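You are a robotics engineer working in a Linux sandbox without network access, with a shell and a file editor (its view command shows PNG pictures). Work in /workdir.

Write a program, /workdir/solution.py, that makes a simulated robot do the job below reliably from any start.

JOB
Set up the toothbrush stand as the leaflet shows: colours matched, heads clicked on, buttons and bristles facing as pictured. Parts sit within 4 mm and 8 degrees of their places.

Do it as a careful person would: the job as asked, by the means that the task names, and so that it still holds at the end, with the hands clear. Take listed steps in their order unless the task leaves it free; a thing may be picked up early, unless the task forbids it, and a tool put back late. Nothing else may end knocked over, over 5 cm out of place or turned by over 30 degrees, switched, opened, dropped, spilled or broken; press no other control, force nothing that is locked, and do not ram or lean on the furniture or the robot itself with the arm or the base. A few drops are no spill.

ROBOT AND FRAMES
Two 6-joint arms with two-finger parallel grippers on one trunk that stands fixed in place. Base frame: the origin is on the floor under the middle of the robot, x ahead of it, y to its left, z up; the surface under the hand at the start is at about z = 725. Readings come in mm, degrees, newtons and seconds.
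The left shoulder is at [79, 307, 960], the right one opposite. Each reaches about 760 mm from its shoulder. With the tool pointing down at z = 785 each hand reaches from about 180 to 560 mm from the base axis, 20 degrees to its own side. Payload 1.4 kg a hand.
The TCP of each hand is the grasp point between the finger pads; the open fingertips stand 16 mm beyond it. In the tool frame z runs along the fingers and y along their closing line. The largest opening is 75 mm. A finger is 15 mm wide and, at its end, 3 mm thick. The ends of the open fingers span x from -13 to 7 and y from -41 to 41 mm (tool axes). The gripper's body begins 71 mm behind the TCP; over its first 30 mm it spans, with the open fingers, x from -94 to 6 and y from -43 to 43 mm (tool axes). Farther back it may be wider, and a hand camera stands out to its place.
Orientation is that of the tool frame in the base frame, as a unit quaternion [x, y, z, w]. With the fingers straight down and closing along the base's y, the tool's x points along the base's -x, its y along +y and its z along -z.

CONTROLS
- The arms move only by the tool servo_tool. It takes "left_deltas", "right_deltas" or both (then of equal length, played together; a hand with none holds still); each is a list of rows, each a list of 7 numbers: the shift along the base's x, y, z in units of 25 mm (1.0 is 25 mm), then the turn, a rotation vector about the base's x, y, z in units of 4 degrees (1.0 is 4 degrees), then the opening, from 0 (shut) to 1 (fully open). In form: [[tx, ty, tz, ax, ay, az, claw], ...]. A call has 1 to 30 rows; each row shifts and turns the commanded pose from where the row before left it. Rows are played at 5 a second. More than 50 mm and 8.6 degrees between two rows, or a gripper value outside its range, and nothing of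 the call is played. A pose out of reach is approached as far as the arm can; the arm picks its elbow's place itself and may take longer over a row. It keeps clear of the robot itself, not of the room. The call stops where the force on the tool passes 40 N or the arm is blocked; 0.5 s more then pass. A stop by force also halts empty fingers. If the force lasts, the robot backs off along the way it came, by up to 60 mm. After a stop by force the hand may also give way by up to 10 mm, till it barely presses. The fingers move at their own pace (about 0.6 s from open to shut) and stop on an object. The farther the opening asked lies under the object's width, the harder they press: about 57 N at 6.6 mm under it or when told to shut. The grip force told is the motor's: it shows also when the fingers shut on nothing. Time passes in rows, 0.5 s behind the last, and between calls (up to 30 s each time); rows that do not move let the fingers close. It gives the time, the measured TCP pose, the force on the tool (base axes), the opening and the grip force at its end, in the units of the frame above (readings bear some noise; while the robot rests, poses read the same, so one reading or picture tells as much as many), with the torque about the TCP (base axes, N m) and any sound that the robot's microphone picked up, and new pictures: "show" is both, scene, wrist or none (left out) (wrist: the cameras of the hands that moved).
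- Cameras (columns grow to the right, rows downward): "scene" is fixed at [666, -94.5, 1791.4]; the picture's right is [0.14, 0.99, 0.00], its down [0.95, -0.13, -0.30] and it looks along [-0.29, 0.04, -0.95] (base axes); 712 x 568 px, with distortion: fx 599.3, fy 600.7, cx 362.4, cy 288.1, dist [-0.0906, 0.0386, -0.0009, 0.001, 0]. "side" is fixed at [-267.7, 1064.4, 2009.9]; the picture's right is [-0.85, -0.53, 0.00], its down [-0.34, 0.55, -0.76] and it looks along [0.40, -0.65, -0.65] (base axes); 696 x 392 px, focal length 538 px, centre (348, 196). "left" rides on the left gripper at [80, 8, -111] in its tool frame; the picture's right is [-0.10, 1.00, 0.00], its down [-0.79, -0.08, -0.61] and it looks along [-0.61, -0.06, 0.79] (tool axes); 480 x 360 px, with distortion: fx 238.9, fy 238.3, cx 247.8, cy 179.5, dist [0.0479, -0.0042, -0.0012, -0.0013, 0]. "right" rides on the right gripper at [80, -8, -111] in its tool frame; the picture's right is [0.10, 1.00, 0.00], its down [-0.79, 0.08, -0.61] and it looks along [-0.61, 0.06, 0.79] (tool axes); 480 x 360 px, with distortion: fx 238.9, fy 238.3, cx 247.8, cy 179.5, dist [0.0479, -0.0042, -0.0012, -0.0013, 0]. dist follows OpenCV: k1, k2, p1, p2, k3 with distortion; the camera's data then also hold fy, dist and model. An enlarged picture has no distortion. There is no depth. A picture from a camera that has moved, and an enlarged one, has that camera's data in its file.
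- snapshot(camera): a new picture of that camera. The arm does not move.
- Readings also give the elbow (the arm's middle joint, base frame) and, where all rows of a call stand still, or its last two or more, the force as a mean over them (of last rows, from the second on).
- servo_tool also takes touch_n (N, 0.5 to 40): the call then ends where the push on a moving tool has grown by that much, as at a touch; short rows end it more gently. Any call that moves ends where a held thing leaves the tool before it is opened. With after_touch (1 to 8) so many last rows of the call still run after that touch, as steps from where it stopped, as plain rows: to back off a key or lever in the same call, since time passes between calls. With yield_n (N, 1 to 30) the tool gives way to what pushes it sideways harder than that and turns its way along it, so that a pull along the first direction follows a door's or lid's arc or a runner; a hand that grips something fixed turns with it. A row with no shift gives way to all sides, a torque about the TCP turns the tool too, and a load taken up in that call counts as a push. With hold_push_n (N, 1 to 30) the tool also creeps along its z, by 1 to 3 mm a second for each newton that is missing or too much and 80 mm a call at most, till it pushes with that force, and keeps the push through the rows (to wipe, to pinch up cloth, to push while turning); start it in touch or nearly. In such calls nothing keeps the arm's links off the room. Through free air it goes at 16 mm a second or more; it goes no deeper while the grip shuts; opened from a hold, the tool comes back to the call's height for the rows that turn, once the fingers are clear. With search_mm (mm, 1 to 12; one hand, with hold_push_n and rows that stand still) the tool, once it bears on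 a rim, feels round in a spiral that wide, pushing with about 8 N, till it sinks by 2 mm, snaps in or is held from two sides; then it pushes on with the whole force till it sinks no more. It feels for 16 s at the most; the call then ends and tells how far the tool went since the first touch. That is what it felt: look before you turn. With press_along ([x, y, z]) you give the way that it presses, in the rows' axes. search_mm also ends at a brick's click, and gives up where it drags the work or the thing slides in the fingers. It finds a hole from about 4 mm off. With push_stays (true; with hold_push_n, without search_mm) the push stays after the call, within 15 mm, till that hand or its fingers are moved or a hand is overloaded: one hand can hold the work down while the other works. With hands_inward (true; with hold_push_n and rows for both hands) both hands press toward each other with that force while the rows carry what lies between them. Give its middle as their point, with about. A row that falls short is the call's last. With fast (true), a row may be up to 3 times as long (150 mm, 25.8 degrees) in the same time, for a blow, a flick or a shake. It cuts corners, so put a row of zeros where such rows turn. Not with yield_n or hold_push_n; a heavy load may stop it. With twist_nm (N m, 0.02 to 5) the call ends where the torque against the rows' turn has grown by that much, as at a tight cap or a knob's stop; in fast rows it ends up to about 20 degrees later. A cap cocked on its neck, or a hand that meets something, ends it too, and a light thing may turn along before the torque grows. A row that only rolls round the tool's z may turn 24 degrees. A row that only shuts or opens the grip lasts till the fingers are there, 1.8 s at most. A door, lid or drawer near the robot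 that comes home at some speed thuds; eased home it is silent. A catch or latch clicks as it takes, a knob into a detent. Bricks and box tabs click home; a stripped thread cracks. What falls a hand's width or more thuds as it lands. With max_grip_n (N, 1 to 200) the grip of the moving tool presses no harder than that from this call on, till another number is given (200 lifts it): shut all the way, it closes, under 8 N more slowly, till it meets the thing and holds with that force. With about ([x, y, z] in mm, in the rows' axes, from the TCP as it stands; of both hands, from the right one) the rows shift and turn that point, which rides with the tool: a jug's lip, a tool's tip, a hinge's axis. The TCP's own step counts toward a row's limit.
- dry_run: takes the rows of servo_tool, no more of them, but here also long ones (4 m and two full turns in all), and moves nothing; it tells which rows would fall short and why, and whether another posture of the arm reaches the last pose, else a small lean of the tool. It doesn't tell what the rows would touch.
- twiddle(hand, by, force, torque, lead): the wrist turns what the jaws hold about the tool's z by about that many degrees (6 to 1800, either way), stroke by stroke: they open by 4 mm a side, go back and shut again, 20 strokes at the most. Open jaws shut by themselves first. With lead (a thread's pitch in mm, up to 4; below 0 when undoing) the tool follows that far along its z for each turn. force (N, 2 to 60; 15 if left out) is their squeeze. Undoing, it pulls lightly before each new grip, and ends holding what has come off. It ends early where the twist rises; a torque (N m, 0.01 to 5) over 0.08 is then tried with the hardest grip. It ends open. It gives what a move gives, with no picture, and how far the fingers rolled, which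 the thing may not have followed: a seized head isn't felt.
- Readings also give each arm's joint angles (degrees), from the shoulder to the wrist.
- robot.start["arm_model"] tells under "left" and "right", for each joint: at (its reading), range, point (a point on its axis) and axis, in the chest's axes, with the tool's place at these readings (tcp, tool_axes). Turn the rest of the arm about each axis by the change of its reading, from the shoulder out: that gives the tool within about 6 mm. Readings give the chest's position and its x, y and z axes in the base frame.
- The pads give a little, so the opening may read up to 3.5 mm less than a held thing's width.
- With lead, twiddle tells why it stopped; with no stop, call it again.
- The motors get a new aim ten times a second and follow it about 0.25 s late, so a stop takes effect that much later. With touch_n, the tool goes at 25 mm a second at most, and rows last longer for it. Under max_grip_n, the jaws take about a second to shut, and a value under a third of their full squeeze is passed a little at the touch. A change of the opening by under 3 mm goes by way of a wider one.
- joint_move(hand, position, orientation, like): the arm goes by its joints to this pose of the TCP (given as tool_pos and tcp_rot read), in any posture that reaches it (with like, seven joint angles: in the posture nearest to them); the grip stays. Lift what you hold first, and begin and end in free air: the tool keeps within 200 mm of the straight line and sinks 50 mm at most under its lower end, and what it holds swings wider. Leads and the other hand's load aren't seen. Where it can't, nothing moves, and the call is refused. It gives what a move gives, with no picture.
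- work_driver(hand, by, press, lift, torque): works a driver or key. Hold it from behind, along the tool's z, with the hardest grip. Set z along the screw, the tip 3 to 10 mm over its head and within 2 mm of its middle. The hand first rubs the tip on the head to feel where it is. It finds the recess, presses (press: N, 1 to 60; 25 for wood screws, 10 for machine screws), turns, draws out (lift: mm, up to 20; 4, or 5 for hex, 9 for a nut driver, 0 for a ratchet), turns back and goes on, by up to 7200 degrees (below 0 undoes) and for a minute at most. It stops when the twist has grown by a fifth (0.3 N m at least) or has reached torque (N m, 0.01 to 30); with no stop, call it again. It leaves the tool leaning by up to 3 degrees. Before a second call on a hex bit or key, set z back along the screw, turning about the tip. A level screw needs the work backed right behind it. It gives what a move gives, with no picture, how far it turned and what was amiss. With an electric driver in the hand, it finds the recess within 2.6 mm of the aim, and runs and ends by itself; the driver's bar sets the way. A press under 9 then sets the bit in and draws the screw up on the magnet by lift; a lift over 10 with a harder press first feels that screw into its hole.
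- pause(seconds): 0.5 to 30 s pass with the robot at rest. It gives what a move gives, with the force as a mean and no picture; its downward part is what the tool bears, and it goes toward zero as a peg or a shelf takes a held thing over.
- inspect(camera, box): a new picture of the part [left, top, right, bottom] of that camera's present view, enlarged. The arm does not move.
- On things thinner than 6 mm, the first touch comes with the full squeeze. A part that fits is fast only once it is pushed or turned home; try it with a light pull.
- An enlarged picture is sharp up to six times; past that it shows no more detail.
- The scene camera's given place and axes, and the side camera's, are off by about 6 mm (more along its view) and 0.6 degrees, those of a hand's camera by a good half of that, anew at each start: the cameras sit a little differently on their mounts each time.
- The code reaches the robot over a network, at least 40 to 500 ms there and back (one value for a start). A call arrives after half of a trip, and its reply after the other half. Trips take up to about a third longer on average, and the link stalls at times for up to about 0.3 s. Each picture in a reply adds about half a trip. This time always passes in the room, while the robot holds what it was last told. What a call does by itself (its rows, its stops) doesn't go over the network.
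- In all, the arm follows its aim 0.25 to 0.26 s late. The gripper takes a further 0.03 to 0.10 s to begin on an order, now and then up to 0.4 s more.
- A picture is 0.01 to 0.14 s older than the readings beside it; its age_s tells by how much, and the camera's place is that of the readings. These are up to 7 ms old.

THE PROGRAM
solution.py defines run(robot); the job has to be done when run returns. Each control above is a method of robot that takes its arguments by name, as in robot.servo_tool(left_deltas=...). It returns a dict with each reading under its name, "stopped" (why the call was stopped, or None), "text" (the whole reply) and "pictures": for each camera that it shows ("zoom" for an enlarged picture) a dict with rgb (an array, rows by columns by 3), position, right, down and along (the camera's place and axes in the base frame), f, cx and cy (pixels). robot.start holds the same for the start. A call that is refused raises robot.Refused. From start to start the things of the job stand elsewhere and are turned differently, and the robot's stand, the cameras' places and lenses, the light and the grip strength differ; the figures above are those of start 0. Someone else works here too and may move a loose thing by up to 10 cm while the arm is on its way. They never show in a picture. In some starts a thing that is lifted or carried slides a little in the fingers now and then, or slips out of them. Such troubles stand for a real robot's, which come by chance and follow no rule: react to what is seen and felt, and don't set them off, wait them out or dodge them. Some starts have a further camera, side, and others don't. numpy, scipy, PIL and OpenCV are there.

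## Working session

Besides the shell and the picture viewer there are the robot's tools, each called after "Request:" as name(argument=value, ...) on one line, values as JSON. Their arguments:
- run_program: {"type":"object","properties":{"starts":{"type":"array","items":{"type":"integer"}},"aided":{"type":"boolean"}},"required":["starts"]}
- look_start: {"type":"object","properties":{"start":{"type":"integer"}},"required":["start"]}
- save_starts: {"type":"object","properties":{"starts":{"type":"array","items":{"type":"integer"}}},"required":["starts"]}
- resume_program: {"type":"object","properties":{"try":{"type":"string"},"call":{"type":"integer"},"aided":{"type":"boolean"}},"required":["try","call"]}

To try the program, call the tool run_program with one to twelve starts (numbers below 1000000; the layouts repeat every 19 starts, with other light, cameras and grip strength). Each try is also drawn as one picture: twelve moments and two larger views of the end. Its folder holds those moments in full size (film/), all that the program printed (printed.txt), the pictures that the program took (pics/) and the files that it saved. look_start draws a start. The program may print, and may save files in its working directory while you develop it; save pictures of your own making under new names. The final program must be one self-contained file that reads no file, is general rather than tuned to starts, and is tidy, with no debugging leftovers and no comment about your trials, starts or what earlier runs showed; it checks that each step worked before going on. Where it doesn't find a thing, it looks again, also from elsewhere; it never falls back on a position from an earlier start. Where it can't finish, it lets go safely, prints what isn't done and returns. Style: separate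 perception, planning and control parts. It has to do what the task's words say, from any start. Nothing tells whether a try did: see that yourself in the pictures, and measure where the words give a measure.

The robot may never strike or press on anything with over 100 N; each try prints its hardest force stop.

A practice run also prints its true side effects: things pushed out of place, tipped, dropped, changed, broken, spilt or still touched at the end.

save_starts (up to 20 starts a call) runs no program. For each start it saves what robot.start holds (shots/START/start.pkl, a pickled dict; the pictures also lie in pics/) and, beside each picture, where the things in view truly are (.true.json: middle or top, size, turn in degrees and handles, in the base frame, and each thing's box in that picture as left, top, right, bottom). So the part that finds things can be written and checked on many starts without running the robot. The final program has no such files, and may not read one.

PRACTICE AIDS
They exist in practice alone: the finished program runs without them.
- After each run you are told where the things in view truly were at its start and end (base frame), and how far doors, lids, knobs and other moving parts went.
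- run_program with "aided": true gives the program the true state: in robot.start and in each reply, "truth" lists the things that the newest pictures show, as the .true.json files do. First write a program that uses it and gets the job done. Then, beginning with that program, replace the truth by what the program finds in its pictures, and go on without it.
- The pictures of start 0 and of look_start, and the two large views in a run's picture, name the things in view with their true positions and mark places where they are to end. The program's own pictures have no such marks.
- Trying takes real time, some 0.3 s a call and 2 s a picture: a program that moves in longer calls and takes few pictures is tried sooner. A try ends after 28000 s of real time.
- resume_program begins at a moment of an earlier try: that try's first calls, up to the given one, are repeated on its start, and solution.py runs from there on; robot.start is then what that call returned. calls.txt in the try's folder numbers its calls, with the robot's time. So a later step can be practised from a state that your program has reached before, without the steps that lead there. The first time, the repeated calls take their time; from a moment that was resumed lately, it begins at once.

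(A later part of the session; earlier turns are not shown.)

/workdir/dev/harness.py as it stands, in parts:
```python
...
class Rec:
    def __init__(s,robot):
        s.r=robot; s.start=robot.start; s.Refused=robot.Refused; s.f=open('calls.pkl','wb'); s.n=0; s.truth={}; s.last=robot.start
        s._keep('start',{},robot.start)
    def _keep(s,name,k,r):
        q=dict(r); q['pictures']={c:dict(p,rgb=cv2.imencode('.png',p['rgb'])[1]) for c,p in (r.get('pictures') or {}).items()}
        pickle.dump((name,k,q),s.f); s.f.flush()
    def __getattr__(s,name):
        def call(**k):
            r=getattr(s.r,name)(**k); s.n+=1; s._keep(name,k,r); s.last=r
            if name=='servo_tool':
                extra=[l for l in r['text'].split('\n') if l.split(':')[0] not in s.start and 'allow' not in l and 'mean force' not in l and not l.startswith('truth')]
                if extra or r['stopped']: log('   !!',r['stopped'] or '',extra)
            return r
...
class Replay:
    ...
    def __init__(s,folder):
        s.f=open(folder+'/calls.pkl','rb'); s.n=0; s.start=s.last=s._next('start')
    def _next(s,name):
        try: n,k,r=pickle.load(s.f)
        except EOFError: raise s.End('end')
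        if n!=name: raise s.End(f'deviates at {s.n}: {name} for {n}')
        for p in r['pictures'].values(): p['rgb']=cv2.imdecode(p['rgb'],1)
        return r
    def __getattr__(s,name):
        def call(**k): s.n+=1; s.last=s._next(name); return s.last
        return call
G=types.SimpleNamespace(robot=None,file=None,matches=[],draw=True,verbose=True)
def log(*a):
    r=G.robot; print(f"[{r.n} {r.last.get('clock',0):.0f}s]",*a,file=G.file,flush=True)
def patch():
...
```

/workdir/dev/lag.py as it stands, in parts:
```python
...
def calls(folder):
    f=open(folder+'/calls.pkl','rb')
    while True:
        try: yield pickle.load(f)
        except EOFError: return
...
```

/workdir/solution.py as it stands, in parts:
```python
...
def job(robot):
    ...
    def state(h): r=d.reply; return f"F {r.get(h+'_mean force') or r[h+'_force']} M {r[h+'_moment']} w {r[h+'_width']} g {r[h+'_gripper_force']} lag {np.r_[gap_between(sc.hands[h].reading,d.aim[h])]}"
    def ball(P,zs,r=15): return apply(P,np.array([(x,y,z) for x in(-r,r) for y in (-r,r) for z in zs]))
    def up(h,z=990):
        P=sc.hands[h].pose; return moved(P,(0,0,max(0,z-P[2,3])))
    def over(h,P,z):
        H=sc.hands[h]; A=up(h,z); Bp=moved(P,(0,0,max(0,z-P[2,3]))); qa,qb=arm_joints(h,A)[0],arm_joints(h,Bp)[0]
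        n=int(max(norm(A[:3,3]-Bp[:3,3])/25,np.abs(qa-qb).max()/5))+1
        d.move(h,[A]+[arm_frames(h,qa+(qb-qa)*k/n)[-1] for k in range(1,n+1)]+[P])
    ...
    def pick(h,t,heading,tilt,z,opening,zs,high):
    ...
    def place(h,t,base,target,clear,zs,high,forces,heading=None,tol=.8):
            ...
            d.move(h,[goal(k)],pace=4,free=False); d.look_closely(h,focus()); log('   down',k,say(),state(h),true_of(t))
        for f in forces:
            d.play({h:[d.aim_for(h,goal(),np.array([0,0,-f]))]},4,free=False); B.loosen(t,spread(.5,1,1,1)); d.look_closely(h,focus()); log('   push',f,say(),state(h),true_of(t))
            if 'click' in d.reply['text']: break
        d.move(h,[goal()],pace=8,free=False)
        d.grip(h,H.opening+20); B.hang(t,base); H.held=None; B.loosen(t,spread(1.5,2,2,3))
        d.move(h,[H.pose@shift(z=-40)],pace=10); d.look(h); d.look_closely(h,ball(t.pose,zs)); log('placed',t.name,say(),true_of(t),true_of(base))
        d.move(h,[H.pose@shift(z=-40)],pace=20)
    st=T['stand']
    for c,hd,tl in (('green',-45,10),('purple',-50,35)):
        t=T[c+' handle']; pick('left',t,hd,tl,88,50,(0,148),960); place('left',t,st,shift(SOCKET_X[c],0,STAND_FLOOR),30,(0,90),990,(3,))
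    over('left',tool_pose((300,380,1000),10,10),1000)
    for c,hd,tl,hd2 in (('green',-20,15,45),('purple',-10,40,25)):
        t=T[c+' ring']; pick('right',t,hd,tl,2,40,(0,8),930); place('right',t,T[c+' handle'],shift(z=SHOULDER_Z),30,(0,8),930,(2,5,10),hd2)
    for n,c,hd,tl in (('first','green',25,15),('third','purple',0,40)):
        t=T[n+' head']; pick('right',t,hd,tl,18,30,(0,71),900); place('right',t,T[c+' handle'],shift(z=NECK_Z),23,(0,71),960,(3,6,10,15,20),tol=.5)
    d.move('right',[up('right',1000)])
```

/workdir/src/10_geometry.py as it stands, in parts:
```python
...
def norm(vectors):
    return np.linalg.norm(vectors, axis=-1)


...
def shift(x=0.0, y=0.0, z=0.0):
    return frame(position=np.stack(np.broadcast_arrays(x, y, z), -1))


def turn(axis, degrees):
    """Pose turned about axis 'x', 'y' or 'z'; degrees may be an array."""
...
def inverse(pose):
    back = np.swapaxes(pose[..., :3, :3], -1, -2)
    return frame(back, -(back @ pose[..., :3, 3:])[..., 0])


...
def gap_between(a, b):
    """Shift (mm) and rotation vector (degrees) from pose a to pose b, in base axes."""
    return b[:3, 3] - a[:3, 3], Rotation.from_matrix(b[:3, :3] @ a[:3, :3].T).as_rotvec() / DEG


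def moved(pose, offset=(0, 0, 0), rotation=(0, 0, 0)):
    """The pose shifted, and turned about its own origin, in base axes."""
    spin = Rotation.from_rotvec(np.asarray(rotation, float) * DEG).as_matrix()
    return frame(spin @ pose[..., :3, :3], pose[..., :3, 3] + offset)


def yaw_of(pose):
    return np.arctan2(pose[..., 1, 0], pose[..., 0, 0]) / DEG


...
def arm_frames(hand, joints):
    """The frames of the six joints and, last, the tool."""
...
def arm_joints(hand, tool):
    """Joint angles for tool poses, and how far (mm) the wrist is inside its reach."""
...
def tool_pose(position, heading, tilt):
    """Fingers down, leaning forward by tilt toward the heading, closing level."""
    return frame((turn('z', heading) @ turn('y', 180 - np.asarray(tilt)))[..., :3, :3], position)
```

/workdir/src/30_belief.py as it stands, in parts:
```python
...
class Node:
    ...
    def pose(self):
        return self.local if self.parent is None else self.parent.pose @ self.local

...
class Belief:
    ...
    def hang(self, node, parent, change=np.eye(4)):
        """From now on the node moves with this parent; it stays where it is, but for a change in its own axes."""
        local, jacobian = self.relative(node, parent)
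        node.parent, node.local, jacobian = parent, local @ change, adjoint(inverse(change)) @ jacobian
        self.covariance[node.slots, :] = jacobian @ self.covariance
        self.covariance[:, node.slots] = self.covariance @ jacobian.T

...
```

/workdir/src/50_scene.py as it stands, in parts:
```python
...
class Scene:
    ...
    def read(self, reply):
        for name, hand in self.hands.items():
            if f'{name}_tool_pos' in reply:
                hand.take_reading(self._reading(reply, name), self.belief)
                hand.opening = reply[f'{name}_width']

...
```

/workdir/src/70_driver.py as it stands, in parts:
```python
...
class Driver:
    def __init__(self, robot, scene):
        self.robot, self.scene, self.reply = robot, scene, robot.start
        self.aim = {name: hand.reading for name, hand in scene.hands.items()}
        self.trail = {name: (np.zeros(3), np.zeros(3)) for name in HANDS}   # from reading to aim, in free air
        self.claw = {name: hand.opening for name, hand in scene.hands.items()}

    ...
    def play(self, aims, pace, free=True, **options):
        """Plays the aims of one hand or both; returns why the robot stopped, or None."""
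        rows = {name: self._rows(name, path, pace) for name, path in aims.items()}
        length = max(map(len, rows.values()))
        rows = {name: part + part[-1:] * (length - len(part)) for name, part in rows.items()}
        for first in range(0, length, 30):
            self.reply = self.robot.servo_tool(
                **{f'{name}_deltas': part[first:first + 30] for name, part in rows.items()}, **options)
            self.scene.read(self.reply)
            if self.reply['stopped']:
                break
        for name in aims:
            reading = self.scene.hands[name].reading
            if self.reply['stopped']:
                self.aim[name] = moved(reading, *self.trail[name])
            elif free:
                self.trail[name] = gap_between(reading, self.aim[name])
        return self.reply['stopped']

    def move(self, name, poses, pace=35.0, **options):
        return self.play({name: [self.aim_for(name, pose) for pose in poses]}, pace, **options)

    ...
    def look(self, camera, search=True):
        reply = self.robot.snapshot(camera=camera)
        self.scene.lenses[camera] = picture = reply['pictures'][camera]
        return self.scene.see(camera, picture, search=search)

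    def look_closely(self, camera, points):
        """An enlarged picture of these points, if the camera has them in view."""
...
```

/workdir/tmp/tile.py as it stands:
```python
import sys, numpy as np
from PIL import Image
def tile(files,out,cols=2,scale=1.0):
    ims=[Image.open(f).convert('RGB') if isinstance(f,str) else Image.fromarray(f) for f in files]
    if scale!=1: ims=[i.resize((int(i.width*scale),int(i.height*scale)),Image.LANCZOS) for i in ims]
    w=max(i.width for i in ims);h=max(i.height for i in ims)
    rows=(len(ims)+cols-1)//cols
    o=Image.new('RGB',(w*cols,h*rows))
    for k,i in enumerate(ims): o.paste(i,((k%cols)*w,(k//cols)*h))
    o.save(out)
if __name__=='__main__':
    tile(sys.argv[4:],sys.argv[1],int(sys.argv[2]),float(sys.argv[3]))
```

View /workdir/tmp/a.png

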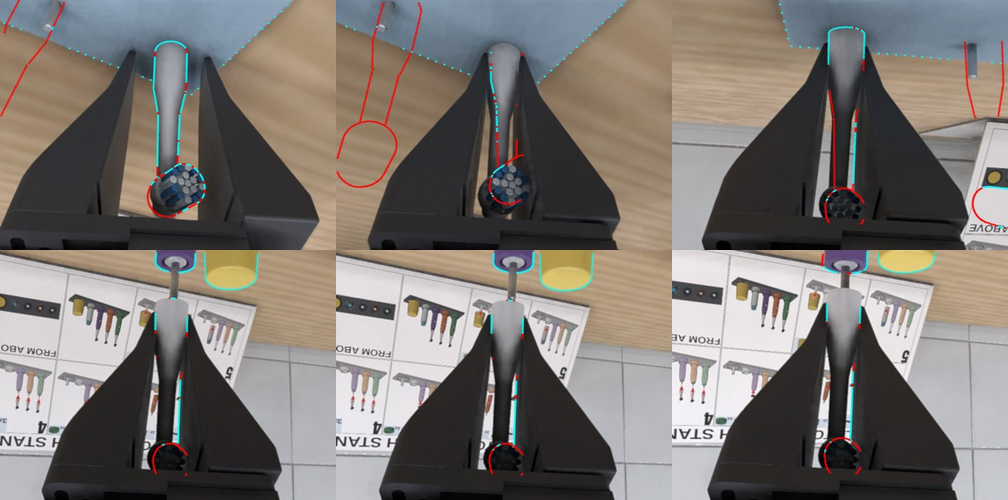

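```bash
cd /workdir && sed -n '/^\[1[0-4][0-9]/p' runs/010_start0/log.txt | grep "see" | cut -c1-200; python3 - <<'E'
import sys; sys.path.insert(0,'dev')
from lag import *
for i,(n,k,r) in enumerate(calls('runs/010_start0')):
    if i in (129,131,133,135,146): print(i,[(t['name'][-6:],t['centre'],t['tilt'],t['foot_top_z']) for t in r['truth'] if abs(t['centre'][1]-40)<10])
E
cd runs/010_start0/ov; python3 ../../../tmp/tile.py ../../../tmp/a.png 3 0.9 0109* 0112* 0129* 0131* 0135* 0146*
```

```text
[100 0s]       see right  rack:94/1.00/2 fihead:87/0.77/1 orring:58/0.97/0 grring:42/1.00/0 thhead:35/0.83/0
[101 0s]       see right z grring:120/1.00/1
[103 0s]       see right z grring:120/1.00/1
[105 0s]       see right z grring:120/1.00/2
[107 0s]       see right z grring:120/1.00/1
[109 0s]       see right z grring:120/0.99/1
[112 0s]       see right z grring:86/0.99/0
[115 0s]       see right  rack:81/1.00/2 fihead:89/0.81/0 orring:63/0.97/1 sehead:36/0.89/0 grring:32/1.00/0
[116 0s]       see right z grring:84/0.99/0 rack:13/1.00/0w -
[118 0s]       see right  beak:100/0.99/8 grhand:95/0.98/4 stan:94/0.96/3 orhand:81/0.90/19 hold:104/1.00/18 grring:32/1.00/0
[120 0s]       see right  stan:107/0.93/1 beak:106/0.98/2 grhand:104/0.98/3 orhand:88/0.88/6 disp:32/0.84/7 puhand:34/1.00/6 hold:100/0.99/7 grring:32/1.00/0
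[121 0s]       see right z grhand:127/0.98/2 disp:49/0.96/11 grring:84/1.00/0 hold:28/1.00/2
[123 0s]       see right z grhand:129/1.00/2 disp:49/0.96/1 grring:84/1.00/0 hold:28/1.00/3
[125 0s]       see right z grhand:129/1.00/0 disp:49/0.96/0 grring:84/1.00/0 hold:29/1.00/2
[127 0s]       see right z grhand:130/1.00/0 disp:51/0.98/0 grring:84/1.00/0 hold:27/1.00/1
[129 0s]       see right z grhand:130/1.00/2 disp:52/0.98/0 grring:84/0.99/0 hold:26/1.00/1
[131 0s]       see scene z stan:242/0.91/6 grhand:73/0.88/0w puhand:20/0.90/1 hold:8/0.00/45 -
[133 0s]       see right z grhand:124/0.98/0 disp:44/0.95/2 grring:84/1.00/0 hold:22/1.00/0
[135 0s]       see right z grhand:86/0.98/1w disp:41/0.83/0w grring:67/1.00/0 hold:19/1.00/0 -
[137 0s]       see right z grhand:85/0.99/4 grring:67/1.00/0 disp:13/0.31/0w - hold:20/1.00/0
[139 0s]       see right z grhand:84/1.00/5 disp:29/0.79/1 grring:68/1.00/0 hold:23/1.00/1
[141 0s]       see right z grhand:84/1.00/7 disp:39/0.82/2 grring:66/1.00/0 hold:24/1.00/2
[145 0s]       see right  beak:105/0.99/5 stan:106/0.96/0 grhand:69/0.99/3 disp:48/0.96/1 hold:75/1.00/1 orhand:11/0.91/0 - puhand:22/1.00/1 grring:23/0.91/4
[146 0s]       see right z grhand:33/0.82/1 grring:62/0.98/1 hold:26/1.00/6
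[149 0s]       see right  sehead:41/0.61/1w - thhead:32/0.50/1 - puring:34/1.00/1
129 [('handle', [353.0, 39.0, 811.0], 0, [737.0, 885.0]), ('r ring', [355.0, 39.0, 889.0], 0, [885.0, 893.0])]
131 [('handle', [353.0, 39.0, 811.0], 0, [737.0, 885.0]), ('r ring', [354.0, 40.0, 892.0], 0, [888.0, 896.0])]
133 [('handle', [353.0, 39.0, 811.0], 0, [737.0, 885.0]), ('r ring', [355.0, 42.0, 880.0], 1, [876.0, 884.0])]
135 [('handle', [354.0, 40.0, 811.0], 1, [737.0, 885.0]), ('r ring', [356.0, 43.0, 872.0], 1, [868.0, 876.0])]
146 [('handle', [353.0, 39.0, 811.0], 0, [737.0, 885.0]), ('r ring', [354.0, 40.0, 863.0], 0, [859.0, 867.0])]
```

View /workdir/tmp/a.png

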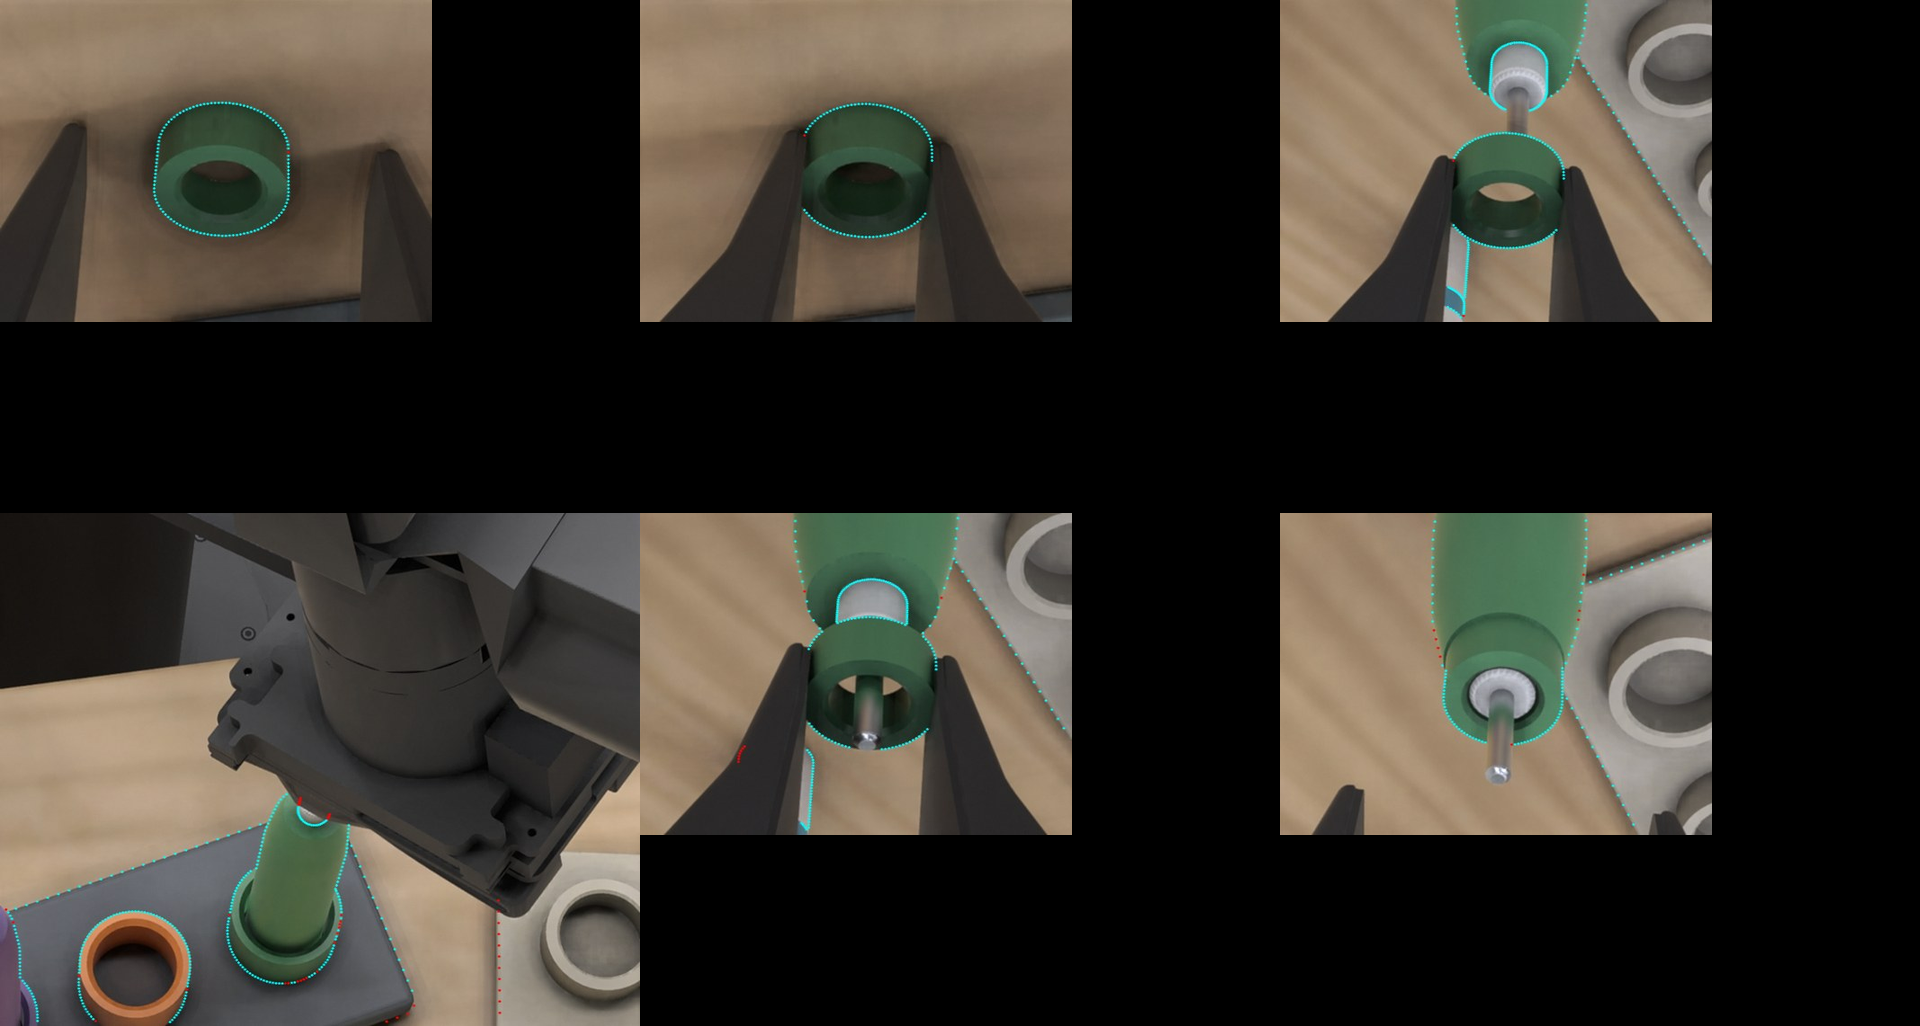

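```bash
cd /workdir && python3 - <<'E'
s=open('solution.py').read()
open('dev/exp1.py','w').write(s)
s=s[:s.index("    st=T['stand']")]+'''
    G.verbose=False
    t=T['first head']; pick('right',t,-5,15,18,30,(0,71),930)
    h='right'; H=sc.hands[h]; rng=np.random.default_rng(0)
    d.move(h,[up(h,950)])
    over(h,tool_pose((380,-150,950),90,80),950)
    P=tool_pose((380,-150,950),90,80)@turn('x',0)
    d.move(h,[tool_pose((380,-150,950),0,0)]); d.move(h,[tool_pose((420,-200,1000),0,60)]); d.move(h,[tool_pose((420,-200,1040),0,115)])
    d.move('left',[tool_pose((400,200,1000),-20,20)])
    d.look('scene'); d.look_closely('scene',ball(t.pose,[0],8)); d.look_closely('side',ball(t.pose,[0],8))
    d.move(h,[tool_pose((420,-200,1040),-30,125)]); d.look_closely('scene',ball(t.pose,[0],8))
    d.move('left',[tool_pose((300,380,1000),10,10)])
    d.move(h,[tool_pose((420,-200,1000),0,60)]); d.move(h,[tool_pose((400,-120,930),25,15)])
    G.draw=False
    P0=tool_pose((400,-120,880),25,15); d.move(h,[P0]); A0=d.aim[h]; st=T['stand']
    for mode in ('plain','up','all','all slow','dither'):
        E=[];V=[]
        for i in range(12):
            o=np.r_[rng.normal(0,1.2,2),0]; A=moved(A0,o); q=arm_joints(h,A)[0]; F=lambda dq: arm_frames(h,q+np.array(dq))[-1]
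            top=arm_joints(h,moved(A,(0,0,12)))[0]-q
            if mode=='plain': path=[A]
            elif mode=='up': path=[F(top),F(top),A]
            elif mode=='dither':
                hh=np.array([.12,.55,.45,.3,.25,.15]); path=[p for k,a in enumerate((1.8,-1.5,1.25,-1,.8,-.6)) for p in [F(hh*a*(1,1,-1,1,-1,1))]*2]+[A]
            else: top=top+(.7,0,0,0,1.2,1.); path=[F(top),F(top),A]
            if mode=='all slow': d.play({h:path[:2]},15); d.play({h:path[2:]},2)
            else: d.play({h:path},5)
            e=np.r_[gap_between(A,H.reading)]
            if mode!='dither' or 1:
                d.look_closely(h,ball(st.pose@shift(-35),[0,35],60)); e=np.r_[gap_between(A,H.reading)]
                V.append((inverse(st.pose)@H.pose)[:3,3]-st.pose[:3,:3].T@o)
            E.append(e)
        log(mode,'mean',np.mean(E[1:],0),'sd',np.std(E[1:],0),'vision sd',np.std(V[1:],0))
'''
open('solution.py','w').write(s)
p='dev/harness.py'; s=open(p).read()
s=s.replace("""s.n+=1; s._keep(name,k,r); s.last=r
""","""s.n+=1; s._keep(name,k,r); s.last=r; s.clock=r.get('clock',s.clock)
""").replace("s.truth={}; s.last=robot.start","s.clock=0; s.last=robot.start").replace("""s.last=s._next(name); return s.last""","""s.last=s._next(name); s.clock=s.last.get('clock',s.clock); return s.last""").replace("s.n=0; s.start=s.last=","s.n=s.clock=0; s.start=s.last=").replace("{r.last.get('clock',0):.0f}s","{r.clock:.0f}s")
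open(p,'w').write(s)
E
```

```text
(no output)
```

Request:
run_program(starts=[0], aided=true)

```text
start 0: the program ran to its end; ended at 307 s after 175 calls; force stops 0; side effects: none; picture: runs/011_start0/film.png
truly, at the start (base frame, mm): toothbrush stand middle [377.0, -76.0, 755.0], turned -78.0 degrees; toothbrush handle middle [374.0, 147.0, 805.0], turned -100.0 degrees; marker ring middle [328.0, -414.0, 729.0], turned -177.0 degrees; toothbrush handle middle [396.0, 275.0, 805.0], turned -100.0 degrees; marker ring middle [310.0, -317.0, 729.0], turned 138.0 degrees; toothbrush handle middle [385.0, 211.0, 805.0], turned -100.0 degrees; marker ring middle [590.0, -397.0, 729.0], turned -113.0 degrees; toothpaste dispenser middle [517.0, 175.0, 783.0], turned -85.0 degrees; rinsing beaker middle [508.0, 14.0, 763.0], turned -155.0 degrees; brush head middle [440.0, -320.0, 768.0], turned -90.0 degrees; brush head middle [440.0, -370.0, 768.0], turned -90.0 degrees; brush head middle [440.0, -420.0, 768.0], turned -90.0 degrees; handle holder middle [385.0, 211.0, 735.0], turned -100.0 degrees; brush head rack middle [415.0, -370.0, 736.0], turned -90.0 degrees
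truly, at the end (base frame, mm): toothbrush stand middle [377.0, -76.0, 755.0], turned -78.0 degrees; toothbrush handle middle [374.0, 147.0, 805.0], turned -100.0 degrees; marker ring middle [328.0, -414.0, 729.0], turned -177.0 degrees; toothbrush handle middle [396.0, 275.0, 805.0], turned -100.0 degrees; marker ring middle [310.0, -317.0, 729.0], turned 138.0 degrees; toothbrush handle middle [385.0, 211.0, 805.0], turned -100.0 degrees; marker ring middle [590.0, -397.0, 729.0], turned -113.0 degrees; toothpaste dispenser middle [517.0, 175.0, 783.0], turned -85.0 degrees; rinsing beaker middle [508.0, 14.0, 763.0], turned -155.0 degrees; brush head middle [500.0, -339.0, 732.0], turned -105.0 degrees; brush head middle [439.0, -371.0, 768.0], turned -90.0 degrees; brush head middle [439.0, -421.0, 768.0], turned -90.0 degrees; brush head rack middle [414.0, -371.0, 736.0], turned -90.0 degrees; handle holder middle [385.0, 211.0, 735.0], turned -100.0 degrees; leaflet middle [795.0, -64.0, 858.0], turned -96.0 degrees
```

```bash
cd /workdir/runs/011_start0 && grep -v "      see" log.txt | sed -e 's/  */ /g' | cut -c1-250 | tail -12; ls ov | tail -8; cd ov; python3 ../../../tmp/tile.py ../../../tmp/a.png 3 0.7 $(ls *scene* *side* | sort | tail -3)
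```

```text
[24 40s] in hand [ 6.75 0.34 18.27] {'centre': [440.0, -321.0, 769.0], 'yaw': -91.0, 'tilt': 1, 'foot_top_z': [733.0, 804.0]}
[25 42s] lift F [-0.7, -0.3, -1.0] M [0.01, 0.01, 0.01] w 12.9 g 57.1 lag [ 0.3 -0.67 3.16 0.15 -0.39 -0.08]
[26 44s] lift F [-0.9, -0.7, -0.6] M [-0.03, -0.01, 0.0] w 12.9 g 56.9 lag [ 0.75 -0.9 3.53 0.15 -0.39 -0.08]
[28 44s] in hand [ 6.88 0.34 18.07] {'centre': [439.0, -321.0, 795.0], 'yaw': -91.0, 'tilt': 1, 'foot_top_z': [759.0, 831.0]}
[29 49s] !! stopped in row 6 (right hand): the held thing left the tool; the commanded pose is now the measured one ['stopped in row 6 (right hand): the held thing left the tool; the commanded pose is now the measured one']
[33 63s] !! ['right hand out of reach, approached as far as the arm can: row 7 (row 7: joint 4 at its end (1 is at the shoulder); short by 6.0 mm and 8.0 degrees)']
[38 70s] !! ['right hand out of reach, approached as far as the arm can: row 1 (row 1: joint 4 at its end (1 is at the shoulder); short by 1.0 mm and 6.0 degrees)']
[67 107s] plain mean [ -4.15 -1.25 -19.13 12.02 32.85 -19.44] sd [0.57 0.36 1.32 0.13 0.17 0.09] vision sd [0.49 0.65 1.38]
[91 148s] up mean [ -3.99 -1.12 -17.33 12.06 32.74 -19.36] sd [0.53 0.41 1.21 0.1 0.12 0.04] vision sd [0.57 0.5 1.22]
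[115 190s] all mean [ -4.61 0.45 -17.96 11.93 32.68 -19.23] sd [0.41 0.39 0.76 0.14 0.12 0.07] vision sd [0.5 0.33 0.79]
[151 250s] all slow mean [ -3.17 2.76 -18.6 12.02 32.51 -19.22] sd [0.53 0.65 1.28 0.13 0.1 0.08] vision sd [0.57 0.63 1.3 ]
[175 306s] dither mean [ -2.47 3.04 -21.56 11.83 32.49 -19.1 ] sd [0.54 0.25 0.78 0.07 0.1 0.13] vision sd [0.3 0.54 0.78]
0019_right.jpg
0021_right.jpg
0024_right.jpg
0027_right.jpg
0028_right.jpg
0035_scene.jpg
0036_scene.jpg
0039_scene.jpgls: cannot access '*side*': No such file or directory
```

View /workdir/tmp/a.png

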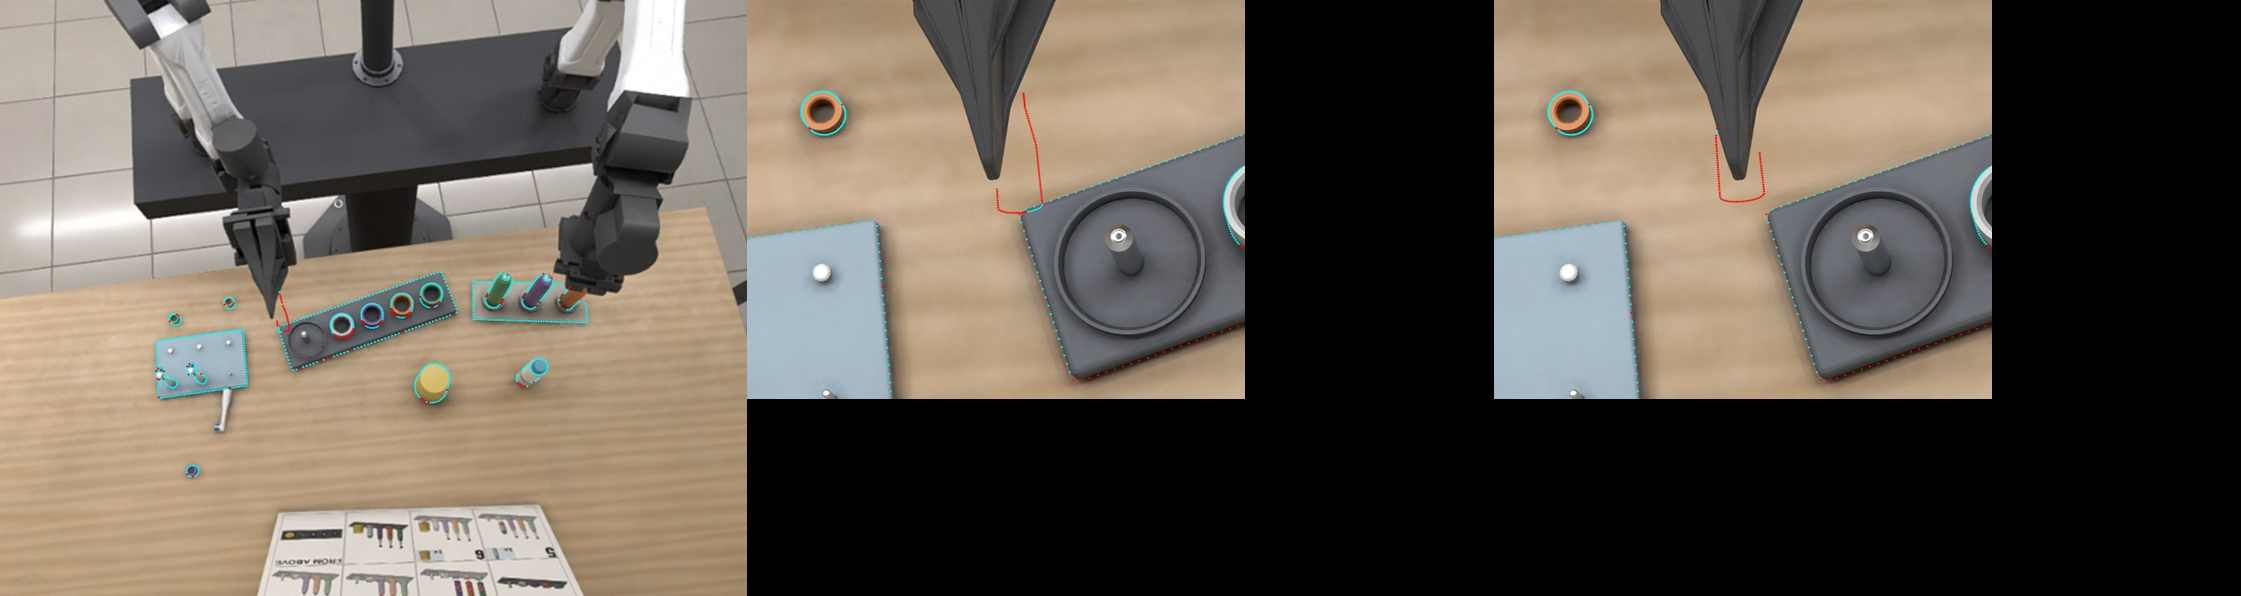

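```bash
cd /workdir && python3 - <<'E'
s=open('dev/exp1.py').read()
s=s[:s.index("    st=T['stand']")]+'''
    G.verbose=False
    h='right'; H=sc.hands[h]; rk=T['rack']; hd=yaw_of(rk.pose)+90
    for n,tl in (('third',15),('second',15),('first',38)):
        t=T[n+' head']; home=t.local.copy(); pick('right',t,hd,tl,18,30,(0,71),930)
        stop=d.move(h,[up(h,950)]); log('lifted',n,stop,state(h))
        if not stop: stop=d.move(h,[moved(H.pose,(0,100,0)),moved(H.pose,(-60,100,0)),H.pose]); log('waved',n,stop,state(h))
        if stop: H.held=None; t.known=False; B.hang(t,None); continue
        d.look(h); d.look_closely(h,ball(t.pose,(0,71)))
        if n=='third':
            P=H.pose; over(h,tool_pose((400,-60,930),90,80),950); over('left',tool_pose((400,90,945),-90,60),990)
            d.look('left'); d.look_closely('left',ball(t.pose,[0],8))
            over('left',tool_pose((300,380,1000),10,10),990); over(h,P,950)
        place(h,t,rk,shift(*home[:3,3]),19,(0,71),900,(1,),tol=1.5)
'''
open('solution.py','w').write(s)
p='src/70_driver.py'; s=open(p).read()
s=s.replace("""            if self.reply['stopped']:
                self.aim[name] = moved(reading, *self.trail[name])
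            elif free:
                self.trail[name] = gap_between(reading, self.aim[name])
""","""            if self.reply['stopped'] or 'out of reach' in self.reply['text']:
                self.aim[name], self.trail[name] = reading, np.zeros((2, 3))
            elif free:
                change = gap_between(reading, self.aim[name]) - self.trail[name]
                self.trail[name] += change * (1 if norm(change[0]) > 8 else 0.4)
""").replace("(np.zeros(3), np.zeros(3)) for name","np.zeros((2, 3)) for name")
open(p,'w').write(s)
E
```

```text
(no output)
```

Request:
run_program(starts=[0,19,10,17], aided=true)

```text
start 0: the program ran to its end; ended at 221 s after 137 calls; force stops 0; side effects: none; picture: runs/012_start0/film.png
truly, at the start (base frame, mm): toothbrush stand middle [377.0, -76.0, 755.0], turned -78.0 degrees; toothbrush handle middle [374.0, 147.0, 805.0], turned -100.0 degrees; marker ring middle [328.0, -414.0, 729.0], turned -177.0 degrees; toothbrush handle middle [396.0, 275.0, 805.0], turned -100.0 degrees; marker ring middle [310.0, -317.0, 729.0], turned 138.0 degrees; toothbrush handle middle [385.0, 211.0, 805.0], turned -100.0 degrees; marker ring middle [590.0, -397.0, 729.0], turned -113.0 degrees; toothpaste dispenser middle [517.0, 175.0, 783.0], turned -85.0 degrees; rinsing beaker middle [508.0, 14.0, 763.0], turned -155.0 degrees; brush head middle [440.0, -320.0, 768.0], turned -90.0 degrees; brush head middle [440.0, -370.0, 768.0], turned -90.0 degrees; brush head middle [440.0, -420.0, 768.0], turned -90.0 degrees; handle holder middle [385.0, 211.0, 735.0], turned -100.0 degrees; brush head rack middle [415.0, -370.0, 736.0], turned -90.0 degrees
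truly, at the end (base frame, mm): toothbrush stand middle [377.0, -76.0, 755.0], turned -78.0 degrees; toothbrush handle middle [374.0, 147.0, 805.0], turned -100.0 degrees; marker ring middle [328.0, -414.0, 729.0], turned -177.0 degrees; toothbrush handle middle [396.0, 275.0, 805.0], turned -100.0 degrees; marker ring middle [310.0, -317.0, 729.0], turned 138.0 degrees; toothbrush handle middle [385.0, 211.0, 805.0], turned -100.0 degrees; marker ring middle [590.0, -397.0, 729.0], turned -113.0 degrees; toothpaste dispenser middle [517.0, 175.0, 783.0], turned -85.0 degrees; rinsing beaker middle [508.0, 14.0, 763.0], turned -155.0 degrees; brush head middle [443.0, -319.0, 768.0], turned -96.0 degrees; brush head middle [480.0, -387.0, 739.0], turned -111.0 degrees; brush head middle [485.0, -419.0, 737.0], turned -55.0 degrees; brush head rack middle [417.0, -369.0, 736.0], turned -90.0 degrees; handle holder middle [385.0, 211.0, 735.0], turned -100.0 degrees

start 19: the program ran to its end; ended at 216 s after 141 calls; force stops 0; side effects: none; picture: runs/012_start19/film.png
truly, at the start (base frame, mm): toothbrush stand middle [377.0, -76.0, 755.0], turned -78.0 degrees; toothbrush handle middle [374.0, 147.0, 805.0], turned -100.0 degrees; marker ring middle [328.0, -414.0, 729.0], turned -177.0 degrees; toothbrush handle middle [396.0, 275.0, 805.0], turned -100.0 degrees; marker ring middle [310.0, -317.0, 729.0], turned 138.0 degrees; toothbrush handle middle [385.0, 211.0, 805.0], turned -100.0 degrees; marker ring middle [590.0, -397.0, 729.0], turned -113.0 degrees; toothpaste dispenser middle [517.0, 175.0, 783.0], turned -85.0 degrees; rinsing beaker middle [508.0, 14.0, 763.0], turned -155.0 degrees; brush head middle [440.0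, -320.0, 768.0], turned -90.0 degrees; brush head middle [440.0, -370.0, 768.0], turned -90.0 degrees; brush head middle [440.0, -420.0, 768.0], turned -90.0 degrees; brush head rack middle [415.0, -370.0, 736.0], turned -90.0 degrees; handle holder middle [385.0, 211.0, 735.0], turned -100.0 degrees
truly, at the end (base frame, mm): toothbrush stand middle [377.0, -76.0, 755.0], turned -78.0 degrees; toothbrush handle middle [374.0, 147.0, 805.0], turned -100.0 degrees; marker ring middle [328.0, -414.0, 729.0], turned -177.0 degrees; toothbrush handle middle [396.0, 275.0, 805.0], turned -100.0 degrees; marker ring middle [310.0, -317.0, 729.0], turned 138.0 degrees; toothbrush handle middle [385.0, 211.0, 805.0], turned -100.0 degrees; marker ring middle [590.0, -397.0, 729.0], turned -113.0 degrees; toothpaste dispenser middle [517.0, 175.0, 783.0], turned -85.0 degrees; rinsing beaker middle [508.0, 14.0, 763.0], turned -155.0 degrees; brush head middle [439.0, -321.0, 768.0], turned -92.0 degrees; brush head middle [439.0, -371.0, 768.0], turned -92.0 degrees; brush head middle [489.0, -438.0, 732.0], turned -66.0 degrees; brush head rack middle [413.0, -371.0, 736.0], turned -90.0 degrees; handle holder middle [385.0, 211.0, 735.0], turned -100.0 degrees

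start 10: the program ran to its end; ended at 240 s after 146 calls; force stops 0; side effects: none; picture: runs/012_start10/film.png
truly, at the start (base frame, mm): toothbrush stand middle [405.0, -48.0, 755.0], turned -22.0 degrees; toothbrush handle middle [299.0, 127.0, 805.0], turned -108.0 degrees; marker ring middle [456.0, -432.0, 729.0], turned 63.0 degrees; toothbrush handle middle [340.0, 251.0, 805.0], turned -108.0 degrees; marker ring middle [385.0, -189.0, 729.0], turned -85.0 degrees; toothbrush handle middle [319.0, 189.0, 805.0], turned -108.0 degrees; marker ring middle [255.0, -344.0, 729.0], turned 138.0 degrees; toothpaste dispenser middle [428.0, 146.0, 783.0], turned -130.0 degrees; rinsing beaker middle [522.0, -350.0, 763.0], turned -93.0 degrees; brush head middle [396.0, -275.0, 768.0], turned -92.0 degrees; brush head middle [394.0, -325.0, 768.0], turned -92.0 degrees; brush head middle [392.0, -375.0, 768.0], turned -92.0 degrees; brush head rack middle [369.0, -324.0, 736.0], turned -92.0 degrees; handle holder middle [319.0, 189.0, 735.0], turned -108.0 degrees; leaflet middle [735.0, -174.0, 858.0], turned -86.0 degrees
truly, at the end (base frame, mm): toothbrush stand middle [405.0, -48.0, 755.0], turned -22.0 degrees; toothbrush handle middle [299.0, 127.0, 805.0], turned -108.0 degrees; marker ring middle [456.0, -432.0, 729.0], turned 63.0 degrees; toothbrush handle middle [340.0, 251.0, 805.0], turned -108.0 degrees; marker ring middle [385.0, -189.0, 729.0], turned -85.0 degrees; toothbrush handle middle [319.0, 189.0, 805.0], turned -108.0 degrees; marker ring middle [255.0, -344.0, 729.0], turned 138.0 degrees; toothpaste dispenser middle [428.0, 146.0, 783.0], turned -130.0 degrees; rinsing beaker middle [522.0, -350.0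, 763.0], turned -93.0 degrees; brush head middle [400.0, -277.0, 768.0], turned -96.0 degrees; brush head middle [398.0, -327.0, 768.0], turned -99.0 degrees; brush head middle [395.0, -377.0, 768.0], turned -88.0 degrees; brush head rack middle [373.0, -326.0, 736.0], turned -93.0 degrees; handle holder middle [319.0, 189.0, 735.0], turned -108.0 degrees; leaflet middle [735.0, -174.0, 858.0], turned -86.0 degrees

start 17: the program ran to its end; ended at 199 s after 140 calls; force stops 0; side effects: none; picture: runs/012_start17/film.png
truly, at the start (base frame, mm): toothbrush stand middle [417.0, -141.0, 755.0], turned -98.0 degrees; toothbrush handle middle [362.0, 132.0, 805.0], turned -105.0 degrees; marker ring middle [548.0, -266.0, 729.0], turned -164.0 degrees; toothbrush handle middle [396.0, 257.0, 805.0], turned -105.0 degrees; marker ring middle [581.0, -400.0, 729.0], turned 159.0 degrees; toothbrush handle middle [379.0, 195.0, 805.0], turned -105.0 degrees; marker ring middle [461.0, -452.0, 729.0], turned 171.0 degrees; toothpaste dispenser middle [527.0, 11.0, 783.0], turned -125.0 degrees; rinsing beaker middle [278.0, -262.0, 763.0], turned 80.0 degrees; brush head middle [386.0, -390.0, 768.0], turned -93.0 degrees; brush head middle [383.0, -440.0, 768.0], turned -93.0 degrees; brush head middle [380.0, -490.0, 768.0], turned -93.0 degrees; handle holder middle [379.0, 195.0, 735.0], turned -105.0 degrees; brush head rack middle [358.0, -438.0, 736.0], turned -93.0 degrees
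truly, at the end (base frame, mm): toothbrush stand middle [417.0, -141.0, 755.0], turned -98.0 degrees; toothbrush handle middle [362.0, 132.0, 805.0], turned -105.0 degrees; marker ring middle [548.0, -266.0, 729.0], turned -164.0 degrees; toothbrush handle middle [396.0, 257.0, 805.0], turned -105.0 degrees; marker ring middle [581.0, -400.0, 729.0], turned 159.0 degrees; toothbrush handle middle [379.0, 195.0, 805.0], turned -105.0 degrees; marker ring middle [461.0, -452.0, 729.0], turned 171.0 degrees; toothpaste dispenser middle [527.0, 11.0, 783.0], turned -125.0 degrees; rinsing beaker middle [278.0, -262.0, 763.0], turned 80.0 degrees; brush head middle [387.0, -397.0, 768.0], turned -111.0 degrees; brush head middle [383.0, -446.0, 768.0], turned -113.0 degrees; brush head middle [379.0, -497.0, 768.0], turned -98.0 degrees; brush head rack middle [357.0, -446.0, 736.0], turned -94.0 degrees; handle holder middle [379.0, 195.0, 735.0], turned -105.0 degrees
```

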